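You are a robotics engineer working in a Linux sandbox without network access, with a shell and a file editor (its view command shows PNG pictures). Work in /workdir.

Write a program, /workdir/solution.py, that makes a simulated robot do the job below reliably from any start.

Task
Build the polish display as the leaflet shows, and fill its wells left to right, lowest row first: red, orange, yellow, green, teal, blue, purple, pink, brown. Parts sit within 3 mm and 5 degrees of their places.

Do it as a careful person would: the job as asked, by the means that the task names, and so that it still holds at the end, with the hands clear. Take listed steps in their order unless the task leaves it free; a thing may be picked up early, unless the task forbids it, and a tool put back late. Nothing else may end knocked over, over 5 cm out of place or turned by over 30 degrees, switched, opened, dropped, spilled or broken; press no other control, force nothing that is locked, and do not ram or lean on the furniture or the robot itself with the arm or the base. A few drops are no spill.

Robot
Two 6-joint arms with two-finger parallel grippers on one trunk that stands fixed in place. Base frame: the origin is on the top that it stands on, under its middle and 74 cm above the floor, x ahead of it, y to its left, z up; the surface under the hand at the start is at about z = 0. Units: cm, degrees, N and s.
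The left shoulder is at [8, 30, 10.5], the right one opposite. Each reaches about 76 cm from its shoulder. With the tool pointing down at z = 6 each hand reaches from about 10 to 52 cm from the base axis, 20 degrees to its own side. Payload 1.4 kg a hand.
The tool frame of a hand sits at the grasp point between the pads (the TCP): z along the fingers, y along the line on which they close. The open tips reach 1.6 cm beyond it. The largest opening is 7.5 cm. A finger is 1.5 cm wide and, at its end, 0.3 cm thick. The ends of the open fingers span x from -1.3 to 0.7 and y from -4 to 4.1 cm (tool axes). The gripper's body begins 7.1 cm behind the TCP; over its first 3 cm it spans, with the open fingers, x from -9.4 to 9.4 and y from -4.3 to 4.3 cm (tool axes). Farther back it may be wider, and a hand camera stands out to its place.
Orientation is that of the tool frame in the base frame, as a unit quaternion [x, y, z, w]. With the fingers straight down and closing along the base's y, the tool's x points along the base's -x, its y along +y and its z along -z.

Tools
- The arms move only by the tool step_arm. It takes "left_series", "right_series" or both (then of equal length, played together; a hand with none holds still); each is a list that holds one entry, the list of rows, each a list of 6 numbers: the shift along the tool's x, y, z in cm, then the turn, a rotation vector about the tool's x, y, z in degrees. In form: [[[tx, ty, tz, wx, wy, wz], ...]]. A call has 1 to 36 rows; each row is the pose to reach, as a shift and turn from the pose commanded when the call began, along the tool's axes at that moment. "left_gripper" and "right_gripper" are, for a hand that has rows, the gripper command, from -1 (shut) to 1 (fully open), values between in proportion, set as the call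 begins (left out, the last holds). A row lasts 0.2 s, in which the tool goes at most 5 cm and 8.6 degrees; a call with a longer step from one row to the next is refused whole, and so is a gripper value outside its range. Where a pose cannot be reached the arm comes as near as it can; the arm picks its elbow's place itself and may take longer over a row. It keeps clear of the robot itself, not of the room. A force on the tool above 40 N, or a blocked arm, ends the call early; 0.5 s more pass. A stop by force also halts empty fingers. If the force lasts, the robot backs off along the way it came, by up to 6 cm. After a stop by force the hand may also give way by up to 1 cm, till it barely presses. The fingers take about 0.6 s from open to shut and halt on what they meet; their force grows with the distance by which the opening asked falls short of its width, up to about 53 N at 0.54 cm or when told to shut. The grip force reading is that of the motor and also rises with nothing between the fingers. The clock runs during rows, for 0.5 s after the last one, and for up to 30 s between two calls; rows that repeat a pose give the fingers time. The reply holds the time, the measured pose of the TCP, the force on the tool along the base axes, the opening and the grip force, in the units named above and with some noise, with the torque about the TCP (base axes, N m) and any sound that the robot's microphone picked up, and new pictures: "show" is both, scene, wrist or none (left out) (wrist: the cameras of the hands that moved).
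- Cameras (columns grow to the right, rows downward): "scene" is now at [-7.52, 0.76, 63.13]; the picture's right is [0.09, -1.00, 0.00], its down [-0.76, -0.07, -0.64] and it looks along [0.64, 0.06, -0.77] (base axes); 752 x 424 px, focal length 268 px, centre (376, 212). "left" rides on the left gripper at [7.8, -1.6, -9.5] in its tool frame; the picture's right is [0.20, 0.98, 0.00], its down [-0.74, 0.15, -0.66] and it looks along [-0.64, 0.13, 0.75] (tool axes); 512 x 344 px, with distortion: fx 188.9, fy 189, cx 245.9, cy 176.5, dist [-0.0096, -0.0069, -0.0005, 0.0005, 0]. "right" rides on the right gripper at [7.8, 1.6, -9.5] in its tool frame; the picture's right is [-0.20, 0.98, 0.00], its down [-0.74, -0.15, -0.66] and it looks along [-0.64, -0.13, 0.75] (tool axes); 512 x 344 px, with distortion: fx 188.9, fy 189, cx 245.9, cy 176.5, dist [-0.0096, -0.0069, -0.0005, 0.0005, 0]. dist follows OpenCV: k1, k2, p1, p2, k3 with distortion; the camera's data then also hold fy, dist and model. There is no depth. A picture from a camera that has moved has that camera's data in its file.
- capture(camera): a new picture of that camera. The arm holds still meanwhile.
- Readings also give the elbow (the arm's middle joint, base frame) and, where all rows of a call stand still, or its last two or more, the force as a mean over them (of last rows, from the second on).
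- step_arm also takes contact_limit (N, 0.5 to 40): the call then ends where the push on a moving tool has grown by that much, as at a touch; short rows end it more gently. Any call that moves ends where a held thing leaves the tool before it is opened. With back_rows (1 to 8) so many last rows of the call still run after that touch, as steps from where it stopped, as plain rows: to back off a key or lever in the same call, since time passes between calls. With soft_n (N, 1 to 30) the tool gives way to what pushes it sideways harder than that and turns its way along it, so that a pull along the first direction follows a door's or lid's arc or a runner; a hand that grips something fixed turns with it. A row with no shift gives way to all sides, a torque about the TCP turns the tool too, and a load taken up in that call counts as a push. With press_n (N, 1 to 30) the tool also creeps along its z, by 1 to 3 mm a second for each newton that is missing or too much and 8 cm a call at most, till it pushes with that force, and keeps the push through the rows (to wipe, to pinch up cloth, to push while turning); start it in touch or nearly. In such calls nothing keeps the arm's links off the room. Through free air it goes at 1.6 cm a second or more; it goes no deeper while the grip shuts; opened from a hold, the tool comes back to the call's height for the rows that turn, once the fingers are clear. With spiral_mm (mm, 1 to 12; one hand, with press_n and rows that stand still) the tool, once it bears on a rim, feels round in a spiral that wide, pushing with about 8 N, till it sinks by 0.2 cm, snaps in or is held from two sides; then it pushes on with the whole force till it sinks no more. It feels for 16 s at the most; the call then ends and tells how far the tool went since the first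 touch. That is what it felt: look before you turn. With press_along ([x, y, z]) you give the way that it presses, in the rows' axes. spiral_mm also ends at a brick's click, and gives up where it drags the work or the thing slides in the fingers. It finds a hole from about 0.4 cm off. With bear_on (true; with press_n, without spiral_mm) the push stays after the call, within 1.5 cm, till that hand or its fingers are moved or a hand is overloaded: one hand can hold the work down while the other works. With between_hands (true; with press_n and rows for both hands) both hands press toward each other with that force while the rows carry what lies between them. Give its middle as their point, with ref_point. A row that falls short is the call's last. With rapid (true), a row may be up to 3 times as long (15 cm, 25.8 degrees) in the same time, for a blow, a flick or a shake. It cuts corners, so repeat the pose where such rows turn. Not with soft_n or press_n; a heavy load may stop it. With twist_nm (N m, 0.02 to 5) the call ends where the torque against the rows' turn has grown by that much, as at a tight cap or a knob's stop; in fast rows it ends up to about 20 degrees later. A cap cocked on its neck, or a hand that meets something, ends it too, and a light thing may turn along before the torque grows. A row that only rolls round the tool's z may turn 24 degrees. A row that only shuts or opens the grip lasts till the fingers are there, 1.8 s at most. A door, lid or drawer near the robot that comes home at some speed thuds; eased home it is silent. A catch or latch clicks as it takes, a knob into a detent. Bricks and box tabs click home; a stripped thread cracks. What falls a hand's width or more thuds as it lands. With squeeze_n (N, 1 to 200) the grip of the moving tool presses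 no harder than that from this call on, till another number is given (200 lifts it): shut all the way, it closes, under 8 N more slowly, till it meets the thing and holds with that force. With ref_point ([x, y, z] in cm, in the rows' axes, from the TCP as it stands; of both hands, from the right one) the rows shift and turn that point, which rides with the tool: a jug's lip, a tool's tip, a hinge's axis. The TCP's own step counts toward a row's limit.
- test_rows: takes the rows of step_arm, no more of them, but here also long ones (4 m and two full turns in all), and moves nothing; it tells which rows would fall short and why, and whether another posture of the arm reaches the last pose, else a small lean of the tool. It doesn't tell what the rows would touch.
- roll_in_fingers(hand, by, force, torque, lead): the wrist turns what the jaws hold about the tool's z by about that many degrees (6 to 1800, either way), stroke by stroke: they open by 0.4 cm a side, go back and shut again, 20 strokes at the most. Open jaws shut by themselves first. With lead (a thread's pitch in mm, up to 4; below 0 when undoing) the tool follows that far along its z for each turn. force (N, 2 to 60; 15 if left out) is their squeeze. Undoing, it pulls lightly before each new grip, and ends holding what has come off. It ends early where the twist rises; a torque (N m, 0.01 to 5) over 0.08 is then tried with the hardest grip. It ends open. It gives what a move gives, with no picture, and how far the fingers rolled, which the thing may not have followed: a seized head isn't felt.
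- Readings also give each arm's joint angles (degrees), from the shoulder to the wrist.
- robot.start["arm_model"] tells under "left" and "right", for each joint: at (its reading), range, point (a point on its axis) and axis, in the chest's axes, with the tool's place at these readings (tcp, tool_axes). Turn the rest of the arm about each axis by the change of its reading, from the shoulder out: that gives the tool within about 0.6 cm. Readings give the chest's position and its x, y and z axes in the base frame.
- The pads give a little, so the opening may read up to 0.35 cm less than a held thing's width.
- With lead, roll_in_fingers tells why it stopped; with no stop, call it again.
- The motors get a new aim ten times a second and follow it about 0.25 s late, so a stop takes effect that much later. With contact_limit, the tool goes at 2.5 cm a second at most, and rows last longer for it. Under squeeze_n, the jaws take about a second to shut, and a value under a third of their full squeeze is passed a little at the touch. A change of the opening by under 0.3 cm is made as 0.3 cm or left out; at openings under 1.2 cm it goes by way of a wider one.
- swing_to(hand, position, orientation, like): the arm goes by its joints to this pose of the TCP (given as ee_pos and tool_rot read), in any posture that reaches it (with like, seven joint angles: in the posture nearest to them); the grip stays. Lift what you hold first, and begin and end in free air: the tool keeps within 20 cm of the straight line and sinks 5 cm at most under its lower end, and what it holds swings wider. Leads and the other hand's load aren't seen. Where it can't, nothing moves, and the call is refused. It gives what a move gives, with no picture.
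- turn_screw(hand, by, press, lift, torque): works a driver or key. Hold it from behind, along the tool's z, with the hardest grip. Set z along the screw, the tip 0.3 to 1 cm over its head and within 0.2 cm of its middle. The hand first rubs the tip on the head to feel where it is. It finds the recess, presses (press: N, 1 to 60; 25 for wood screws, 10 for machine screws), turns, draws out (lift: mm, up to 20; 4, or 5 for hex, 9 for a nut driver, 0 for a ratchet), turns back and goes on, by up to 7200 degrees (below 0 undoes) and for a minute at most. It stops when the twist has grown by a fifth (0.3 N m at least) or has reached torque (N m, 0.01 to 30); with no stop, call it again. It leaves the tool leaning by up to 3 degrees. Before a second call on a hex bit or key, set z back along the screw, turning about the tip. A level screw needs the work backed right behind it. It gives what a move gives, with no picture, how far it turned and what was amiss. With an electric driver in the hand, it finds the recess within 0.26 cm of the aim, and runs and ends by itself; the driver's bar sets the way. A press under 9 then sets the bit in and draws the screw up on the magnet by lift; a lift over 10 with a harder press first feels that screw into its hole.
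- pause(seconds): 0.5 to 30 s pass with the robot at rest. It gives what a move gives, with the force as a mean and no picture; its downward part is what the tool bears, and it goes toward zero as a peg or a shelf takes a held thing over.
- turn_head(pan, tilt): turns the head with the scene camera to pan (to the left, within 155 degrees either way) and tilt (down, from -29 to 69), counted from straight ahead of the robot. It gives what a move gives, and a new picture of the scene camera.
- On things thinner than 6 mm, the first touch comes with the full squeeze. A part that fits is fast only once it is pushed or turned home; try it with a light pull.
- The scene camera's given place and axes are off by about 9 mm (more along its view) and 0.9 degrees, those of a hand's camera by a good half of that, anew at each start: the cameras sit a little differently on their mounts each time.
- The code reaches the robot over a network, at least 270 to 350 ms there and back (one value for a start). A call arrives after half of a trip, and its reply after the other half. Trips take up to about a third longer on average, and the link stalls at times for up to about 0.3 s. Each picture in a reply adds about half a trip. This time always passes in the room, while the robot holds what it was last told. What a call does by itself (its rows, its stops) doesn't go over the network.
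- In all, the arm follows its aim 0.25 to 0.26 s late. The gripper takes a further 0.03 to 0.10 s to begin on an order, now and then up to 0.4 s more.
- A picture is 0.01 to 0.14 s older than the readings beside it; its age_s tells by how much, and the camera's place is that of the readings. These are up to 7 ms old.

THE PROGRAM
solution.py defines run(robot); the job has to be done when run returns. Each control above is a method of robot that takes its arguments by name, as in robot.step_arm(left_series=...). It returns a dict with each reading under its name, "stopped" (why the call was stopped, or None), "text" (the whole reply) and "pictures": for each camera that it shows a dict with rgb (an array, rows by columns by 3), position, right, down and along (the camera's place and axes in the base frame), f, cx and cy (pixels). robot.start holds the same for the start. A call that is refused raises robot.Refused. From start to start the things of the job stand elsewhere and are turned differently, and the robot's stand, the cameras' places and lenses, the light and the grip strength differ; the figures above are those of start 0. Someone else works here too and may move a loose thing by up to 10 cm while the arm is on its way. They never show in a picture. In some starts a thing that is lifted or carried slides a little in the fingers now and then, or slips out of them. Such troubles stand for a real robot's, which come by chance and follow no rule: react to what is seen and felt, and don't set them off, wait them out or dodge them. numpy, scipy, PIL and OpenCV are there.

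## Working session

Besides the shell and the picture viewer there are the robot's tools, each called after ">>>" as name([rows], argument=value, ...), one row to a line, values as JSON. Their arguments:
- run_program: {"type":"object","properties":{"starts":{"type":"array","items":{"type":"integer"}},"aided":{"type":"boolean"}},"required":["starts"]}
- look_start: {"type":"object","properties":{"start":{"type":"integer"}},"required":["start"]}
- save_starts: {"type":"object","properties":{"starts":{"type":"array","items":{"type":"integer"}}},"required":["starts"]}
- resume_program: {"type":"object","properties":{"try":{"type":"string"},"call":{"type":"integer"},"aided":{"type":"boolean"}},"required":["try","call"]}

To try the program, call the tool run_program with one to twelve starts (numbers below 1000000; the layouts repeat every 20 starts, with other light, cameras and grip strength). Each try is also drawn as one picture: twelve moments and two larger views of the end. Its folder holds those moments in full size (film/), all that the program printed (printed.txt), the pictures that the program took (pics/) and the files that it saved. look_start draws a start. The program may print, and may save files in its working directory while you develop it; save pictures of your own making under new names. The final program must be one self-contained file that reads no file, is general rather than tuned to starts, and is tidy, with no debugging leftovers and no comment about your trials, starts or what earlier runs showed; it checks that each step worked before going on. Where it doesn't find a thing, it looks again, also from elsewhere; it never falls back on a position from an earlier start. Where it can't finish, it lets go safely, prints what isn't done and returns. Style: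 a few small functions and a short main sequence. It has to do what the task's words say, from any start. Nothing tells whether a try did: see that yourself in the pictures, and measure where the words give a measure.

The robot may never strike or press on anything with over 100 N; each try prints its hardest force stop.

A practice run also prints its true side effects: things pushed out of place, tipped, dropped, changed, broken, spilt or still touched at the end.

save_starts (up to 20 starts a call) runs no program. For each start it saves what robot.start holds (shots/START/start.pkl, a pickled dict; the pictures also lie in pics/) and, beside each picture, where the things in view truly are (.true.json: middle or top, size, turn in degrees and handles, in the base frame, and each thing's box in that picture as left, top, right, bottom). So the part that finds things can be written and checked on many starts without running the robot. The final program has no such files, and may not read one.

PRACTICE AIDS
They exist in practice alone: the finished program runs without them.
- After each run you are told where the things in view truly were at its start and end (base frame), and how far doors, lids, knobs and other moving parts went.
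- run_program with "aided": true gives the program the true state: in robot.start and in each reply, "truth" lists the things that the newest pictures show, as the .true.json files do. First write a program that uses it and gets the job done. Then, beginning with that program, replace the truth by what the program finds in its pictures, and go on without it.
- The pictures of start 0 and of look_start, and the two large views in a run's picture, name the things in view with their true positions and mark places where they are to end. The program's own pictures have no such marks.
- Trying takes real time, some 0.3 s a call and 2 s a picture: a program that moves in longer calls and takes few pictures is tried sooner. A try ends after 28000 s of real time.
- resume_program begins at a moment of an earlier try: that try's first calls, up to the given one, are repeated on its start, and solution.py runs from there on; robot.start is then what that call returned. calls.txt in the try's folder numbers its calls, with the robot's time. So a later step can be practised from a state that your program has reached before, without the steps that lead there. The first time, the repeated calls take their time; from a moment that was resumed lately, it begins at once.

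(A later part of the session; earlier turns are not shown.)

```bash
cd /workdir && cat dev/src/10_poses* dev/src/20_shapes* dev/src/25_kinds*
```

```text
"""Builds the polish display and fills its wells.

Every part is followed in the pictures by its edges, in one Kalman filter that also learns where the
arms and cameras truly are. Grips, views and paths are planned against that model of the table.
Lengths are in cm. A part's frame lies at the middle of its underside, with x to the back, y to the
left and z up as it sits in the finished display.
"""
import itertools
from functools import lru_cache

import cv2
import numpy as np
from scipy.optimize import linear_sum_assignment
from scipy.spatial import ConvexHull
from scipy.spatial.transform import Rotation

inv, norm = np.linalg.inv, np.linalg.norm
X, Y, Z = np.eye(3)
DEG = np.pi / 180
RANDOM = np.random.default_rng(0)


# ---------------------------------------------------------------- poses

def pose(rotation, position):
    T = np.eye(4)
    T[:3, :3], T[:3, 3] = rotation, position
    return T


def shift(x=0., y=0., z=0.):
    """The pose of a shift; arrays give an array of poses."""
    T = np.zeros(np.broadcast(x, y, z).shape + (4, 4)) + np.eye(4)
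    T[..., 0, 3], T[..., 1, 3], T[..., 2, 3] = x, y, z
    return T


def turn(axis, degrees):
    """The turn about a unit axis; an array of angles gives an array of poses."""
    a = np.asarray(degrees, float)[..., None, None] * DEG
    K = np.zeros((4, 4))
    K[:3, :3] = np.cross(np.eye(3), axis)
    return np.eye(4) + np.sin(a) * K + (1 - np.cos(a)) * (K @ K)


def about(point, T):
    """The motion T, with its turn taken about the point."""
    return shift(*point) @ T @ shift(*-np.asarray(point, float))


def to_pose(step):
    """The pose of a step: a shift and a rotation vector in radians."""
    return pose(cv2.Rodrigues(np.array(step[3:], float))[0], step[:3])


def to_step(T):
    return np.r_[T[:3, 3], Rotation.from_matrix(T[:3, :3]).as_rotvec()]


def adjoint(T):
    R = T[:3, :3]
    return np.block([[R, np.cross(T[:3, 3], R.T).T], [np.zeros((3, 3)), R]])


def apply(T, points):
    return np.asarray(points, float) @ np.swapaxes(T[..., :3, :3], -1, -2) + (T[..., None, :3, 3] if T.ndim > 2 else T[:3, 3])


def unit(v):
    return v / (norm(v, axis=-1, keepdims=True) + 1e-12)


def gap(A, B):
    """How far apart two poses are, in cm and in degrees."""
    step = to_step(inv(A) @ B)
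    return norm(step[:3]), norm(step[3:]) / DEG


def between(A, B, cm=1., degrees=3.):
    """Poses on the straight way from A to B, without A, in steps no longer than given."""
    step = to_step(inv(A) @ B)
    n = int(max(norm(step[:3]) / cm, norm(step[3:]) / DEG / degrees)) + 1
    return [A @ to_pose(step * i / n) for i in range(1, n + 1)]


def spread(cm, degrees):
    """Six standard deviations of a pose, each given once or for x, y and z."""
    return np.r_[np.ones(3) * cm, np.ones(3) * degrees * DEG]


# ---------------------------------------------------------------- the arms' build

DOWN = turn(Y, 180)
UPPER_ARM, FOREARM, WRIST = 26.4, 25.23, 7.39
LINKS = (shift(6, 0, 10.5), shift(x=2), shift(z=UPPER_ARM), shift(x=FOREARM), shift(z=-WRIST), shift())
AXES = (Z, Y, Y, Y, X, Z)
TOOL = DOWN @ shift(4.4, 0, 16.64)
JOINT_LOW = np.array([-130, -80, -72, -164.2, -88, -118])
JOINT_HIGH = np.array([130, 118, 71.2, 11.7, 88, 118])
SHOULDER_Y = 30.


def chain(joints, side):
    """The frames of the six links and of the tool; side is 1 for the left arm and -1 for the right."""
    frames = [shift(y=side * SHOULDER_Y)]
    for i, (link, axis) in enumerate(zip(LINKS, AXES)):
        frames.append(frames[-1] @ link @ turn(axis, joints[..., i]))
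    return frames[1:] + [frames[-1] @ TOOL]


def solve_joints(tool, side):
    """The joint angles of a tool pose or an array of them; the arm is straight where it is out of reach."""
    wrist = tool @ inv(TOOL)
    x, y, z = np.moveaxis(wrist[..., :3, 3] - (6, side * SHOULDER_Y, 10.5), -1, 0)
    heading = np.arctan2(y, x)
    M = turn(Z, -heading / DEG) @ wrist
    lean = np.arctan2(M[..., 0, 2], M[..., 2, 2])
    x, z = np.hypot(x, y) - 2 + WRIST * np.sin(lean), z + WRIST * np.cos(lean)
    bend = np.arccos(np.clip((x * x + z * z - UPPER_ARM ** 2 - FOREARM ** 2) / (2 * UPPER_ARM * FOREARM), -1, 1))
    shoulder = np.arctan2(x, z) - np.arctan2(FOREARM * np.sin(bend), UPPER_ARM + FOREARM * np.cos(bend))
    elbow = bend - np.pi / 2
    return np.stack([heading, shoulder, elbow, lean - shoulder - elbow, -np.arcsin(np.clip(M[..., 1, 2], -1, 1)),
                     np.arctan2(M[..., 1, 0], M[..., 1, 1])], -1) / DEG


# ---------------------------------------------------------------- shapes

def box(x, y, z):
    """A box from its three ranges; a single number is a size about zero."""
    return np.array([(-r / 2, r / 2) if np.isscalar(r) else r for r in (x, y, z)], float)


def corners(b):
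    return np.array(list(itertools.product(*b)))


def planes(points):
    """The six faces of a box or wedge with these corners, as rows (normal, offset)."""
    return np.unique(ConvexHull(points).equations.round(4), axis=0)


def spaced(low, high, step):
    return np.linspace(low, high, max(2, int(np.ceil((high - low) / step)) + 1))


def skin(boxes, step=.8):
    """Points all over the faces of boxes."""
    grids = [np.stack(np.meshgrid(*(spaced(*r, step) for r in b), indexing='ij'), -1).reshape(-1, 3) for b in boxes]
    return np.vstack([g[((g == b[:, 0]) | (g == b[:, 1])).any(1)] for g, b in zip(grids, boxes)])


def edge(a, b, face1, face2, radius=0., tone=0, rim=0, gloss=0., step=.3):
    """Points along an edge, as rows: place, direction, the normals of its two faces, its rounding, the index of
    the tone that it bounds, whether it is a rim (seen on face 1, which is lighter than what lies toward face 2) or
    shows only as an outline, and the sine of the angle under which its faces only mirror their surroundings."""
    a, b = np.array(a, float), np.array(b, float)
    n = max(2, round(norm(b - a) / step))
    places = a + (b - a) * ((np.arange(n)[:, None] + 1) / (n + 1))
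    return np.c_[places, np.tile(np.r_[unit(b - a), face1, face2, radius, tone, rim, gloss], (n, 1))]


def outline(boxes, radius=0., gloss=0., step=.3):
    """The outer edges of boxes that touch each other."""
    rows = []
    for b in boxes:
        for k, s, t in itertools.product(range(3), (0, 1), (0, 1)):
            i, j = (k + 1) % 3, (k + 2) % 3
            ends = np.zeros((2, 3))
            ends[:, k] = b[k] + (radius, -radius)
            ends[:, i], ends[:, j] = b[i, s] - (2 * s - 1) * radius, b[j, t] - (2 * t - 1) * radius
            e = edge(*ends, np.eye(3)[i] * (2 * s - 1), np.eye(3)[j] * (2 * t - 1), radius, gloss=gloss, step=step)
            touching = sum(((e[:, :3] > o[:, 0] - .1) & (e[:, :3] < o[:, 1] + .1)).all(1) for o in boxes)
            rows.append(e[touching == 1])
    return np.vstack(rows)


def rim(x, y, length, width, z, hole, inset=0., step=.3):
    """The edges of a rectangle on a light top: the top's own border, or that of a darker hole in it."""
    rows = []
    for out, reach, along, half in ((X, length / 2, Y, width / 2), (Y, width / 2, X, length / 2)):
        for s in (-1, 1):
            middle, run = (x, y, z) + s * reach * out, (half - inset) * along
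            rows.append(edge(middle - run, middle + run, Z, -s * out if hole else s * out, rim=1, step=step))
    return np.vstack(rows)


def cylinder(radius, low, high, tone):
    """The outline of an upright cylinder and of its top."""
    rows = [edge((0, 0, low), (0, 0, high), a, b, radius, tone) for a, b in ((X, Y), (Y, -X), (-X, -Y), (-Y, X))]
    for out in turn(Z, np.arange(0, 360, 20))[:, :3, 0]:
        rows.append([np.r_[radius * out + high * Z, np.cross(Z, out), Z, out, 0, tone, 0, 0]])
    return np.vstack(rows)


class Shape:
    def __init__(self, boxes, edges):
        self.boxes, self.edges = np.array(boxes), np.vstack(edges)
        self.planes = np.array([planes(corners(b)) for b in boxes])
        self.balls = np.pad(skin(boxes), ((0, 0), (0, 1)))
        self.bounds = np.c_[self.boxes[..., 0].min(0), self.boxes[..., 1].max(0)]
        self.middle = self.bounds.mean(1)


SLOT_Y, SLOT_FLOOR, FOOT_TOP, TRAY_TOP = 8.8, .5, 1.8, .8
WELL_FLOOR, SHELF_TOP, BOTTLE_SHOULDER = .6, 1.6, 3.4
WELL_Y = (5.2, 0., -5.2)
# The steps of a panel from front to back: their ends and height, and the middle, length and top of the tab on each.
STEPS = ((-9.2, -7.4, 2.1, -8.4, .8, 3.4), (-7.4, -2.4, 3.5, -4.9, 2., 4.8), (-2.4, 2.6, 7., .1, 2., 8.3),
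         (2.6, 7.6, 10.5, 5.1, 2., 11.8), (7.6, 9.2, 18.8, 8.4, .8, 20.1))
PANEL_BOXES = [b for front, back, height, x, length, top in STEPS for b in (
    box((front, back), .8, (0, height)), box((x - length / 2, x + length / 2), .8, (height, top)))]
BOTTLE_BODY, BOTTLE_CAP = box(2.6, 2.6, (0, BOTTLE_SHOULDER)), box(1.4, 1.4, (BOTTLE_SHOULDER, 6.4))
POLE, RACK = box((-9, 2.5), 7, (0, 70)), box(21, 5.6, (-1, 1.8))
WALLS = box((35, 99), 300, 200), box(300, (57, 99), 200)  # behind and to the left of the foot's middle

FOOT = Shape([box(20, 22, (0, FOOT_TOP))],
             [rim(0, 0, 20, 22, FOOT_TOP, False, .6, .8), edge((-9.24, -4.5, FOOT_TOP), (-9.24, 4.5, FOOT_TOP), Z, -X, rim=1, step=.6)]
             + [rim(0, y, 18.44, .84, FOOT_TOP, True, step=.4) for y in (-SLOT_Y, SLOT_Y)])
LEAFLET = Shape([box(30, 43, (-.4, 0))], [rim(0, 0, 30, 43, 0, False, .6, 1.)])
PANEL = Shape(PANEL_BOXES, [outline(PANEL_BOXES, gloss=.25)])
SHELF = Shape([box(4.2, 20.6, (0, SHELF_TOP))],
              [rim(0, 0, 4.2, 20.6, SHELF_TOP, False, .3, .5)] + [rim(0, y, 2.68, 2.68, SHELF_TOP, True, step=.4) for y in WELL_Y]
              + [rim(0, y, 2.06, .86, SHELF_TOP, True) for y in (-SLOT_Y, SLOT_Y)])
RAIL = Shape([box(1.6, 20.6, (0, 1.8))], [outline([box(1.6, 20.6, (0, 1.8))], .08, .1)])
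HEADER = Shape([box(1.6, 20.6, (0, 3.6))], [outline([box(1.6, 20.6, (0, 3.6))], .08, .3)])
BOTTLE = Shape([BOTTLE_BODY, BOTTLE_CAP], [outline([BOTTLE_BODY], .33, .36, .2), cylinder(.7, BOTTLE_SHOULDER + .3, 6.4, 1)])

# The finger on the tool's +y side, with its inner face at y = 0: its sections from tip to root, each as z, the
# far and the near x, and the inner and the outer y; and the line that its camera sees around it.
FINGER_SECTIONS = np.array([(1.55, -.6, .6, 0, .27), (-1.2, -3.3, .6, 0, .75), (-5, -8, .7, .3, 2.4), (-7.1, -9.4, .7, .3, 2.4)])
FINGER_LINE = np.array([(-3.27, .1, -1.5), (-.6, 0, 1.55), (.6, 0, 1.52), (.6, .27, 1.52), (.6, .75, -1.17), (.6, 2, -4.2)])
FULL_OPENING = 7.5


def finger_edges(opening):
    """The outline of both fingers, in the form that seen_edges() gives."""
    inward = ((1, 1, -1), (0, 1, -1), -Z, -Y, -Y)
    rows = np.vstack([edge(a, b, way, (0, 1, 0), step=.2)[:, :11] for a, b, way in zip(FINGER_LINE, FINGER_LINE[1:], inward)])
    rows[:, 1] += opening / 2
    return np.vstack([rows, rows * np.r_[np.tile((1, -1, 1), 3), 1, 1]])


class Body:
    """A moving part of the robot: solids that hide and block, and balls (middle, radius) that may bump."""

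    def __init__(self, solids, balls):
        self.planes, self.balls = np.array([planes(points) for points in solids]), np.array(balls, float)


def finger(side):
    def section(z, far, near, inner, outer, step):
        return [(x, side * y, z, 0) for x in spaced(far, near, step) for y in spaced(inner, outer, step)]
    pairs = list(zip(FINGER_SECTIONS, FINGER_SECTIONS[1:]))
    return Body([np.array(section(*a, 99) + section(*b, 99))[:, :3] for a, b in pairs],
                [ball for a, b in pairs for cut in np.linspace(a, b, 4) for ball in section(*cut, .8 if a[0] > 0 else 1.3)])


def rods(*specs):
    """A body of rods, each given by its two ends and its radius."""
    return Body([corners(np.c_[np.minimum(a, b) - r, np.maximum(a, b) + r]) for a, b, r in specs],
                [(*p, r) for a, b, r in specs for p in np.linspace(a, b, int(1.5 * norm(np.subtract(b, a)) / r) + 1)])


FINGERS = {1: finger(1), -1: finger(-1)}
PALM_BOX = box((-9.4, .7), 9.4, (-10, -6.1))
PALM = Body([corners(PALM_BOX)], np.pad(skin([PALM_BOX], 1.3), ((0, 0), (0, 1)), constant_values=.4))
CAMERA_MOUNT = {s: pose(Rotation.from_matrix([(.2025 * s, -.7391, -.6424), (.9793, .1525 * s, .1333 * s), (0, -.656, .7547)]).as_matrix(),
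                        (7.78, -1.615 * s, -9.5)) for s in (1, -1)}
CAMERA_BODY = {s: rods(((8.7, -1.8 * s, -10.5), (8.7, -1.8 * s, -10.5), 2.1), ((0, -s, -11.7), (7, -s, -11.7), 1.2)) for s in (1, -1)}
CAMERA_SOLIDS = (7, 8)  # their places among all solids of an arm
# The links, by the index of their frame in chain().
LINK_BODIES = {0: rods(((0, 0, -7), (0, 0, 0), 5.5)), 1: rods(((0, 0, 2), (0, 0, UPPER_ARM), 4.5)), 2: rods(((0, 0, .7), (FOREARM, 0, .7), 4.2)),
               3: rods(((4, 0, -WRIST), (7, 0, -WRIST), 3.6)), 5: rods(((0, 0, 1), (0, 0, -5), 3.2))}


# ---------------------------------------------------------------- how each kind of part is held and put in

# The tool's pose in the part, the width between the pads, whether the pads lie on flat faces, and the cost of
# the grip for carrying the part and for putting it in.
GRIP = np.dtype([('pose', float, (4, 4)), ('width', float), ('flat', bool), ('carrying', float), ('inserting', float)])
PAD = np.array([(x, 0, z) for z in np.arange(-1.1, 1.5, .25) for x in np.arange(z - 2.05, .6, .25)])


def hand_bodies(tool, opening, side):
    """The parts of a hand with their poses."""
    return [(FINGERS[s], tool @ shift(y=s * opening / 2)) for s in (1, -1)] + [(PALM, tool), (CAMERA_BODY[side], tool)]


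def pinches(boxes, axis, width, spots, depths, flat=True):
    """Grips from all round a closing axis, with the finger tips some depth beyond a spot (x, y, z, cost of inserting)."""
    across = pose(Rotation.align_vectors([axis], [Y])[0].as_matrix(), 0)
    rows = []
    for spot, depth, roll, angle in itertools.product(spots, depths, (0, 180), range(0, 360, 15)):
        T = shift(*spot[:3]) @ across @ turn(Y, angle) @ turn(Z, roll) @ shift(z=depth - 1.55)
        pad = apply(T, PAD)
        area = .0625 * np.any([((pad > b[:, 0]) & (pad < b[:, 1])).all(1) for b in boxes], axis=0).sum()
        if area > 1.3:
            weakness = 3 / area + (0 if flat else .5)
            rows.append((T, width, flat, weakness + .05 * norm(spot[:2]), weakness + spot[3] + 3 * (1 + T[2, 2])))
    return np.array(rows, GRIP)


def keyed(lead, keys):
    """A way into a seat through keys: a shift, tilts about x and y at the leading point, and a turn about z."""
    x, y, z, about_x, about_y, about_z = np.transpose(keys)
    return shift(x, y, z) @ turn(Z, about_z) @ about(lead, turn(X, about_x) @ turn(Y, about_y))


def panel_ways():
    """A rear corner dips into the slot and is pushed to its side and its end; then the panel is righted."""
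    return [keyed((9.2, -.4 * s, 0), [
        (-.5, .35 * s, 2.7, 7 * s, 4, 0), (-.5, .35 * s, .9, 7 * s, 4, 0), (-.5, -s, .7, 7 * s, 4, 0), (-.5, 0, .2, 0, 4, 0),
        (.6, 0, .2, 0, 4, 0), (.5, 0, -.2, 0, -.5, 0), (0, 0, -.4, 0, 0, 0)]) for s in (1, -1)]


def plate_ways(tab, inset, tilt, sweep, push, end):
    """Tilted, the plate lands on the tabs' front edges and is swept sideways till they catch; it is pushed back
    against them, with a waggle that brings both ends home, and levelled."""
    return [keyed((-tab / 2, 0, 0), [
        (-inset, 0, 2.8, 0, -tilt, 0), (-inset, 0, 1.05, 0, -tilt, 0), (-inset, sweep, 1, 0, -tilt, 0), (-inset, -sweep, .9, 0, -tilt, 0),
        (-inset, .67 * sweep, .8, 0, -tilt, 0), (-inset, 0, .8, 0, -tilt, 0), (push, 0, .7, 0, -tilt, .7), (push, 0, .6, 0, -tilt, -.7),
        (.4, 0, .4, 0, -2, 0), (0, 0, end, 0, -1.5, 0)])]


def bottle_ways():
    """Tilted, a corner dips into the well and is pushed into the well's corner; then the bottle is righted and
    turned to and fro till it sinks."""
    return [keyed((1.3 * a, 1.3 * b, 0), [
        (-.35 * a, -.35 * b, 2.3, -7 * b, 7 * a, 0), (-.35 * a, -.35 * b, .6, -7 * b, 7 * a, 0), (.4 * a, .6 * b, .4, -7 * b, 7 * a, 0),
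        (.4 * a, .6 * b, .2, 0, 0, 0), (0, 0, 0, 0, 0, 0), (0, 0, -.1, 0, 0, 6), (0, 0, -.2, 0, 0, -6), (0, 0, -.2, 0, 0, 0)])
        for a in (1, -1) for b in (1, -1)]


class Kind:
    """A kind of part: the turns that leave it the same, the ways it can lie and how far it may slant from them, its
    grips, its ways into a seat, and the room that the hand needs there."""

    def __init__(self, shape, turns, rests, slant, grips=(), ways=(), room=.1):
        self.shape, self.slant, self.room, self.loose = shape, slant, room, bool(grips)
        self.ways = np.array([way @ turn(Z, 360 * k / turns) for way in ways for k in range(turns)])
        self.span = 360 / turns
        # The keys that the part truly reaches; at the others it is stopped short.
        self.stops = [k for k, key in enumerate(ways[0]) if k == 1 or not key[:2, 3].any()] if ways else []
        self.rests = [shift(z=-apply(T, shape.balls[:, :3])[:, 2].min()) @ T @ shift(*-shape.middle * (1, 1, 0)) for T in rests]
        self.grips = np.concatenate(grips) if grips else None


def bar_grips(shape, depths, costs):
    """Grips across and over a bar; costs are those of inserting it from places along it."""
    (_, width), _, (_, height) = shape.bounds
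    spots = [(0, y, height / 2, cost) for place, cost in costs.items() for y in {place, -place}]
    return [pinches(shape.boxes, X, 2 * width, spots, depths), pinches(shape.boxes, Z, height, spots, (.25, .55))]


UPRIGHT = np.eye(4)
ROLLED = [UPRIGHT, turn(Y, 90), turn(Y, -90), turn(Y, 180)]
LEAFLETS = Kind(LEAFLET, 1, [turn(Y, -60)], (1, 3))
FEET = Kind(FOOT, 1, [UPRIGHT], (.2, .2))
PANELS = Kind(PANEL, 1, [UPRIGHT, turn(X, 90), turn(X, -90)], (1.5, .5),
              [pinches(PANEL_BOXES, Y, .8, [(3.6, 0, 6.3, 0), (5, 0, 7.5, .5), (-4.5, 0, 1.8, np.inf), (8.4, 0, 14, np.inf)], (1.55,)),
               pinches(PANEL_BOXES, X, 1.6, [(8.4, 0, 12.8, np.inf), (8.4, 0, 14.5, np.inf)], (.25, .55))], panel_ways())
SHELVES = Kind(SHELF, 2, ROLLED, (1.2, 4), bar_grips(SHELF, (.25, .45), {0: 0, 2.6: 1, 6.5: np.inf}), plate_ways(2, .5, 8, .6, .5, -.2))
RAILS = Kind(RAIL, 2, ROLLED, (1.2, 4), bar_grips(RAIL, (.25, .5), {0: 0, 2.6: 1, 6.5: np.inf}), plate_ways(.8, .3, 14, .6, .5, .3), -.45)
HEADERS = Kind(HEADER, 2, ROLLED, (1.2, 4), bar_grips(HEADER, (.25, 1.), {0: 0, 2.6: .5, 5: 1.5, 7.5: 3}), plate_ways(.8, .4, 14, 1, .7, -.3))
BOTTLES = Kind(BOTTLE, 4, [UPRIGHT, turn(Y, 90)], (.7, .7),
               [pinches([BOTTLE_BODY], axis, 2.6, [(0, 0, 2.4, 0), (0, 0, 1.5, .5)], (0, .4, .9)) for axis in (X, Y)]
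               + [pinches([BOTTLE_CAP], axis, 1.4, [(0, 0, 4.9, 1.5)], (.8, 1.3), False) for axis in turn(Z, np.arange(0, 180, 22.5))[:, :3, 0]],
               bottle_ways())
```

```bash
cd /workdir && cat dev/src/30_vision* dev/src/40_world*
```

```text
# ---------------------------------------------------------------- pictures

# The hues, saturations and values between which a colour fades in and, where four are given, out again.
STRONG, LIT = (.3, .65), (15, 50)
TONES = {'red': ((-14, -4, 6, 24), (.5, .85), (60, 110)), 'orange': ((10, 22, 28, 35), (.5, .85), (75, 130)),
         'yellow': ((44, 48.5, 55, 70), (.45, .8), (70, 130)), 'green': ((50, 100, 130, 150), STRONG, LIT),
         'teal': ((155, 175, 192, 210), STRONG, LIT), 'blue': ((200, 218, 236, 262), STRONG, LIT),
         'purple': ((245, 268, 290, 330), STRONG, LIT), 'pink': ((-45, -30, -16, 22), (.1, .33), (70, 165)),
         'brown': ((5, 16, 27, 37), STRONG, (15, 40, 95, 130)), 'gold': ((37, 43, 48, 54), (.4, .8), (30, 80)),
         'rose': ((-40, -26, -6, 24), (.15, .4), LIT)}


def ramp(value, middle, width):
    return np.clip((value - middle) / width + .5, 0, 1)


def sample(image, pixels):
    """The image's values at an array of pixels; outside it, those at its border."""
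    flat = pixels.reshape(-1, 2).astype(np.float32)
    rows = np.resize(flat, (len(flat) // 1024 + 1, 1024, 2))
    values = cv2.remap(image, rows, None, cv2.INTER_LINEAR, borderMode=cv2.BORDER_REPLICATE).reshape(-1, *image.shape[2:])
    return values[:len(flat)].reshape(pixels.shape[:-1] + image.shape[2:])


class Picture:
    def __init__(self, data, camera, robot):
        self.camera, self.solids = camera, robot @ camera.pose()
        self.focal, self.centre = np.array([data['f'], data.get('fy', data['f'])]), np.array([data['cx'], data['cy']])
        self.distortion = np.array(data.get('dist', np.zeros(5)), float)
        rgb = data['rgb'].astype(np.float32)
        self.size = np.array(rgb.shape[1::-1])
        plain = rgb[(rgb.min(2) > .72 * rgb.max(2)) & (rgb.min(2) > 60)]
        cast = np.median(plain / plain.mean(1, keepdims=True), 0) if len(plain) > 500 else 1
        self.rgb = (rgb / cast * 200 / np.percentile(rgb.mean(2), 97)).astype(np.float32)
        self.glare = .93 * 255 * 200 / np.percentile(rgb.mean(2), 97)
        self.hsv = cv2.cvtColor(self.rgb, cv2.COLOR_RGB2HSV)

    def robot(self):
        """The solids of the arms as they stood for this picture."""
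        return self.solids @ inv(self.camera.pose())

    def project(self, points):
        """The pixels of points in the camera's frame."""
        x, y = np.moveaxis(points[..., :2] / np.maximum(points[..., 2:], .5), -1, 0)
        k1, k2, p1, p2, k3 = self.distortion
        r = np.minimum(x * x + y * y, 3.5)
        scale = 1 + r * (k1 + r * (k2 + r * k3))
        bent = x * scale + 2 * p1 * x * y + p2 * (r + 2 * x * x), y * scale + p1 * (r + 2 * y * y) + 2 * p2 * x * y
        return np.stack(bent, -1) * self.focal + self.centre

    def rays(self, pixels):
        flat = cv2.undistortPoints(((pixels - self.centre) / self.focal).reshape(-1, 1, 2), np.eye(3), self.distortion)
        return np.c_[flat[:, 0], np.ones(len(flat))]

    def contains(self, points, border=3):
        pixels = self.project(points)
        return (pixels > border).all(-1) & (pixels < self.size - 1 - border).all(-1) & (points[..., 2] > 2)

    @lru_cache(60)
    def tone(self, name):
        """How much each pixel has of a tone, from 0 to about 1."""
        if name == 'white':
            return self.rgb.min(2) / 160
        if name == 'black':
            return 1 - self.rgb[..., 1] / 130
        hue, saturation, value = np.moveaxis(self.hsv, 2, 0)
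        first = TONES[name][0][0]
        amount = np.prod([np.interp(channel, knots, (0, 1, 1, 0)[:len(knots)])
                          for channel, knots in zip(((hue - first) % 360 + first, saturation, value), TONES[name])], axis=0)
        # Glossy faces mirror their surroundings and lose their hue, but most stay more vivid than those.
        vivid = ramp(saturation, .65, .6) * ramp(value, 45, 40) * (name not in ('pink', 'rose'))
        amount = amount + .4 * (1 - amount) * vivid
        if name == 'gold':
            amount = np.maximum(amount, ramp(self.rgb[..., 1], self.glare, 30))
        return amount.astype(np.float32)

    @lru_cache(30)
    def slopes(self, name, blur):
        """The gradient of a tone, or with no name of the colours, scaled so that a step of 1 gives about 1."""
        image = cv2.GaussianBlur(self.tone(name) if name else self.rgb / 200, (0, 0), blur)
        return [cv2.Sobel(image, -1, *d) * np.float32(np.hypot(blur, .8) * .31) for d in ((1, 0), (0, 1))]

    def slope(self, name, blur, pixels, normals):
        du, dv = (sample(image, pixels) for image in self.slopes(name, blur))
        return du * normals[..., 0] + dv * normals[..., 1] if name else du * normals[..., :1] + dv * normals[..., 1:]


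def hidden(eye, points, solids):
    """Which points lie in or behind convex solids, given by their planes."""
    at_eye = solids[..., :3] @ eye + solids[..., 3]
    rate = (solids[..., :3] @ (points - eye).T).astype(np.float32)
    with np.errstate(divide='ignore', invalid='ignore'):
        crossing = -at_eye[..., None].astype(np.float32) / rate
    enter = np.where(rate < 0, crossing, 0).max(1)
    leave = np.where(rate >= 0, crossing, 1).min(1)
    return ((np.maximum(enter, 0) < np.minimum(leave, 1))).any(0)


def grown(solids, margin):
    return solids - (0, 0, 0, margin)


def seen_edges(shape, eye):
    """The edge points of a shape that show from the eye: place, direction, way toward more of the tone, tone index,
    and how surely they show. A glossy face seen at a grazing angle may or may not keep its tone, so both its edges count."""
    e = shape.edges
    place, along, face1, face2, radius, is_rim = e[:, :3], e[:, 3:6], e[:, 6:9], e[:, 9:12], e[:, 12:13], e[:, 14] > 0
    view = unit(eye - place)
    facing = np.array([(face * view).sum(1) for face in (face1, face2)])
    (least, most), mirrors, unclear = np.sort(facing, 0), .12 * (e[:, 15] > 0), .4 * (e[:, 15] > 0)
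    out = unit(np.cross(along, view))
    out *= np.sign((out * (face1 + face2)).sum(1))[:, None]
    out[is_rim] = face2[is_rim]
    place = place + radius * out
    shows = np.where(is_rim, facing[0] > .15, (least < 0) & (most > mirrors) | (least < unclear) & (most > unclear))
    shows &= np.abs((along * view).sum(1)) < .97
    shows[shows] = ~hidden(eye, place[shows] + .03 * out[shows], grown(shape.planes, -.05 - .2 * (shape is BOTTLE)))
    return np.c_[place, along, -out, e[:, 13], np.where(is_rim | (least < mirrors) & (most > unclear), 1, .3)][shows]


SWELL = .04


class EdgeFit:
    """Fits the pose of a shape before a camera to one picture, from a guess and its covariance."""

    def __init__(self, picture, edges, tones, guess, covariance):
        self.picture, self.tones, self.guess, self.covariance = picture, tones, guess, covariance
        pixels = picture.project(apply(guess, edges[:, :3]))
        self.edges = edges[np.unique(np.c_[pixels // 2.5, edges[:, 6:9].round()], axis=0, return_index=True)[1]]

    def lay(self, step):
        """The edges' pixels, their normals and the pixels' derivatives by a further step."""
        T, project, places = self.guess @ to_pose(step), self.picture.project, self.edges[:, :3]
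        points = apply(T, places)
        pixels = project(points)
        by_shift = np.stack([(project(points + .01 * d) - pixels) * 100 for d in T[:3, :3].T], -1)
        along, inward = (np.einsum('nij,nj->ni', by_shift, self.edges[:, k:k + 3]) for k in (3, 6))
        normals = unit(along[:, ::-1] * (1, -1))
        normals *= np.sign((normals * inward).sum(1))[:, None]
        return pixels, normals, np.concatenate([by_shift, np.cross(places[:, None], by_shift)], -1)

    def tone_slope(self, blur, pixels, normals):
        slope = np.zeros(pixels.shape[:-1], np.float32)
        for index, tone in enumerate(self.tones):
            these = self.edges[:, 9] == index
            if these.any():
                slope[these] = self.picture.slope(tone, blur, pixels[these], normals[these, None])
        return slope

    def offsets(self, pixels, normals, reach):
        """How far along each normal the picture's edge lies, and how clear it is (0 to 1)."""
        d = np.arange(-reach - 1, reach + 1.1, .5)
        line = pixels[:, None] + d[:, None] * normals[:, None]
        slope = self.tone_slope(.7, line, normals)
        strength = slope if self.tones[0] in ('white', 'black') else norm(self.picture.slope(None, .7, line, normals[:, None]), axis=-1)
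        before, peak, after = strength[:, :-4], strength[:, 2:-2], strength[:, 4:]
        is_peak = (peak >= strength[:, 1:-3]) & (peak > strength[:, 3:-1])
        clear = np.minimum(slope[:, 2:-2], peak * 2) * is_peak
        pick = np.arange(len(pixels)), (clear * np.exp(-.5 * (d[2:-2] / reach) ** 2)).argmax(1)
        fine = .5 * (before - after)[pick] / np.minimum((before - 2 * peak + after)[pick], -1e-6)
        return d[2:-2][pick[1]] + np.clip(fine, -.5, .5), ramp(clear[pick], .11, .14)

    def settle(self, step):
        """From a first step: the share of the edges found, and the fit's information matrix and vector."""
        prior = inv(self.covariance + np.eye(6) * 1e-12)
        # Blur and gloss make a thing look a little larger or smaller than it is.
        swell = np.hypot(.25, SWELL * self.picture.focal[0] / norm(apply(self.guess, self.edges[:, :3].mean(0))))
        for reach in (3.5, 2.5, 2, 1.5):
            pixels, normals, derivative = self.lay(step)
            offset, clear = self.offsets(pixels, normals, reach)
            rows = np.einsum('ni,nij->nj', normals, derivative)
            target, common = offset + rows @ step, 0
            for _ in range(3):
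                weight = clear / (1 + ((target - rows @ step - common) / (.4 * reach)) ** 2) ** 2 / .6 ** 2
                total, pull = weight.sum() + 8 / swell ** 2, weight @ rows
                information = rows.T @ (rows * weight[:, None]) - np.outer(pull, pull) / total
                vector = rows.T @ (weight * target) - pull * (weight @ target) / total
                step = np.linalg.solve(information + prior, vector)
                common = weight @ (target - rows @ step) / total
        found = (clear > .2) & (np.abs(target - rows @ step - common) < 1)
        return found.sum() / np.maximum(found, self.edges[:, 10]).sum() - .3 * step @ prior @ step / len(found), information, vector, step

    def best(self):
        return max((self.settle(step) for step in likely_steps([self], self.covariance)), key=lambda fit: fit[0])


def likely_steps(fits, covariance):
    """The few steps of a frame that best suit all its fits, found by drawing from its covariance and closing in."""
    root = np.linalg.cholesky(covariance + np.eye(6) * 1e-12)
    layouts = [(fit, pixels, normals, derivative @ root) for fit in fits for pixels, normals, derivative in [fit.lay(np.zeros(6))]]
    doubt = max(np.sqrt((moves ** 2).sum((1, 2)).mean()) for *_, moves in layouts)
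    if doubt < 1.2:
        return [np.zeros(6)]
    draws = RANDOM.normal(size=(int(min(2500, 150 * doubt)), 6)) * 1.2
    for blur in (3, 2, 1.2)[int(doubt < 5):]:
        clear = sum(np.tanh(5 * fit.tone_slope(blur, pixels[:, None] + np.swapaxes(moves @ draws.T, 1, 2), normals)).sum(0)
                    for fit, pixels, normals, moves in layouts)
        best = draws[np.argsort(.3 * (draws ** 2).sum(1) - clear)[:25]]
        draws = np.vstack([best, best[RANDOM.integers(25, size=500)] + RANDOM.normal(size=(500, 6)) * min(.5, .8 * blur / doubt)])
    return [root @ draw for draw in best[[0, 2, 8]]]


# ---------------------------------------------------------------- the estimate of where everything is

NOWHERE = shift(z=-500)


class Filter:
    """One Kalman filter over the errors of all frames."""

    def __init__(self):
        self.covariance, self.blocks = np.zeros((0, 0)), []

    def add(self, owner, deviations):
        n, m = len(self.covariance), len(deviations)
        self.covariance = np.pad(self.covariance, (0, m))
        self.covariance[n:, n:] = np.diag(deviations ** 2)
        self.blocks.append((owner, slice(n, n + m)))
        return slice(n, n + m)

    def truncate(self, count):
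        """Forgets all but the first blocks."""
        del self.blocks[count:]
        size = self.blocks[-1][1].stop
        self.covariance = self.covariance[:size, :size]

    def save(self):
        return self.covariance.copy(), [dict(vars(owner)) for owner, _ in self.blocks]

    def restore(self, saved):
        self.covariance = saved[0].copy()
        for (owner, _), state in zip(self.blocks, saved[1]):
            vars(owner).update(state)

    def fade(self, block, keep, deviations):
        """Keeps a share of what is known about a block and adds new doubt."""
        keep = np.ones(len(deviations)) * keep
        self.covariance[block] *= keep[:, None]
        self.covariance[:, block] *= keep
        self.covariance[block, block] += np.diag(deviations ** 2)

    def relation(self, frame, base):
        """The pose of a frame in a base, its derivative by the errors, and its covariance."""
        T = frame.pose()
        derivative = adjoint(inv(T)) @ (frame.twists() - base.twists())
        return inv(base.pose()) @ T, derivative, derivative @ self.covariance @ derivative.T

    def correct(self, derivative, information, vector):
        cross = self.covariance @ derivative.T
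        gain = cross @ inv(np.eye(6) + information @ derivative @ cross)
        self.covariance -= gain @ information @ cross.T
        self.covariance = (self.covariance + self.covariance.T) / 2
        for owner, block in self.blocks:
            owner.nudge((gain @ vector)[block])

    def tie(self, frame, base, wanted, covariance):
        """Takes it as measured that a frame has the wanted pose in a base."""
        T, derivative, _ = self.relation(frame, base)
        information = inv(covariance)
        self.correct(derivative, information, information @ to_step(inv(T) @ wanted))


class Known:
    """A frame whose pose in the robot's base frame is not in doubt."""

    def __init__(self, filter):
        self.filter, self.place = filter, np.eye(4)

    def pose(self):
        return self.place

    def twists(self):
        return np.zeros((6, len(self.filter.covariance)))


class Frame:
    """An uncertain pose that rides on a parent."""

    def __init__(self, parent, local, deviations):
        self.filter, self.parent, self.local = parent.filter, parent, local
        self.block = self.filter.add(self, deviations)

    def pose(self):
        return self.parent.pose() @ self.local

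    def twists(self):
        twists = self.parent.twists()
        twists[:, self.block] += adjoint(self.pose())
        return twists

    def nudge(self, step):
        self.local = self.local @ to_pose(step)

    def doubt(self, deviations, axes=None):
        """The covariance of deviations along the axes of another pose."""
        lever = np.eye(6) if axes is None else adjoint(inv(self.pose()) @ axes)
        return lever @ np.diag(deviations ** 2) @ lever.T

    def loosen(self, deviations, axes=None):
        self.filter.covariance[self.block, self.block] += self.doubt(deviations, axes)

    def reset(self, parent, local, deviations):
        self.parent, self.local = parent, local
        self.filter.fade(self.block, 0, deviations)

    def attach(self, parent):
        """Lets the frame ride on another parent from where it is."""
        self.local, derivative, _ = self.filter.relation(self, parent)
        self.parent, covariance = parent, self.filter.covariance
        covariance[self.block] = derivative @ covariance
        covariance[:, self.block] = covariance @ derivative.T


class Thing(Frame):
    """A part. It lies on the ground, rides on the arm that holds it, or sits on its seat on the foot.
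    One that is lost stays an obstacle at the place where it was last seen."""

    def __init__(self, ground, name, kind, tones):
        super().__init__(ground, NOWHERE, spread(0, 0))
        self.name, self.kind, self.shape, self.tones = name, kind, kind.shape, tones
        self.found, self.seat, self.misses, self.handled, self.hint = False, None, 0, False, None

    def solids(self):
        return self.shape.planes @ inv(self.pose())

    def middle(self):
        return apply(self.pose(), self.shape.middle)

    def lowest(self):
        return apply(self.pose(), self.shape.balls[:, :3])[:, 2].min()


class Hand:
    """The true pose of a tool: its reading, with each joint off by an offset, a sag under weight and some play."""
    OFFSET = np.array([.7, .7, .9, 2., 2.2, 2.5])
    SAG = np.array([0, .03, .15, .2, .55, 1.])
    PLAY = np.array([.09, .05, .07, .1, .12, .18])
    MASSES = ((1, (0, 0, 13), 1.2), (2, (13, 0, 0), 1.), (3, (2, 0, -4), .4), (4, (0, 0, 0), .4), (6, (-3, 0, -9), .8))

    def __init__(self, ground, side):
        self.filter, self.side = ground.filter, side
        self.stand = Frame(ground, shift(6, side * SHOULDER_Y), spread(.15, .2))
        self.errors = np.r_[np.zeros(6), self.SAG, np.zeros(6)]
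        self.block = self.filter.add(self, np.r_[self.OFFSET, self.SAG * .6, self.PLAY])
        self.joints = None

    def take(self, reading):
        """Takes a new reading of the tool's pose; the play is drawn anew in the joints that have moved."""
        joints = solve_joints(reading, self.side)
        if self.joints is not None:
            self.shake(np.exp(-np.abs(joints - self.joints) / 2.5))
        self.reading, self.joints, self.mix = reading, joints, self.mixing(joints)

    def shake(self, keep, size=1):
        """Keeps a share of the play in each joint and draws the rest anew, in a multiple of its usual size."""
        keep = np.r_[np.ones(12), keep]
        self.errors = self.errors * keep
        self.filter.fade(self.block, keep, np.r_[np.zeros(12), self.PLAY * size] * np.sqrt(1 - keep ** 2))

    def mixing(self, joints):
        """The matrix that turns the errors into degrees at each joint."""
        frames, torques = chain(joints, self.side), np.zeros(6)
        for link, point, mass in self.MASSES:
            place = apply(frames[link], point)
            for j in range(min(link + 1, 6)):
                (x, y, _), axis = place - frames[j][:3, 3], frames[j][:3, :3] @ AXES[j]
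                torques[j] += .098 * mass * (x * axis[1] - y * axis[0])
        return np.hstack([np.eye(6), np.diag(torques), np.eye(6)])

    def misplacement(self):
        return self.stand.pose() @ shift(-6, -self.side * SHOULDER_Y)

    def true_joints(self):
        return self.joints + self.mix @ self.errors

    def frames(self, joints=None):
        """The frames of the links and the tool, as they are or at other true joint angles."""
        return self.misplacement() @ np.array(chain(self.true_joints() if joints is None else joints, self.side))

    def pose(self):
        return self.frames()[6]

    def twists(self):
        frames = self.frames()[:6]
        axes = np.einsum('nij,nj->ni', frames[:, :3, :3], AXES)
        twists = self.stand.twists()
        twists[:, self.block] = np.c_[np.cross(frames[:, :3, 3], axes), axes].T @ self.mix * DEG
        return twists

    def nudge(self, step):
        self.errors = self.errors + step

    def solve(self, tools):
        """The true joint angles of true poses of the tool."""
        return solve_joints(inv(self.misplacement()) @ tools, self.side)

    def joint_room(self, joints):
        """Degrees left to the nearest joint limit, or to where the wrist comes over the shoulder and the arm would flip."""
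        joints = joints - self.errors[:6]
        upper, fore, hand = np.moveaxis(np.cumsum(joints[..., 1:4], -1), -1, 0) * DEG
        out = UPPER_ARM * np.sin(upper) + FOREARM * np.cos(fore) - WRIST * np.sin(hand)
        return np.minimum(np.minimum(joints - JOINT_LOW, JOINT_HIGH - joints).min(-1), 3 * (out - 4))

    def readings_at(self, joints):
        """The poses that the motors read at a series of true joint angles."""
        return chain(np.array([q - self.mixing(q) @ self.errors for q in joints]), self.side)[6]
```

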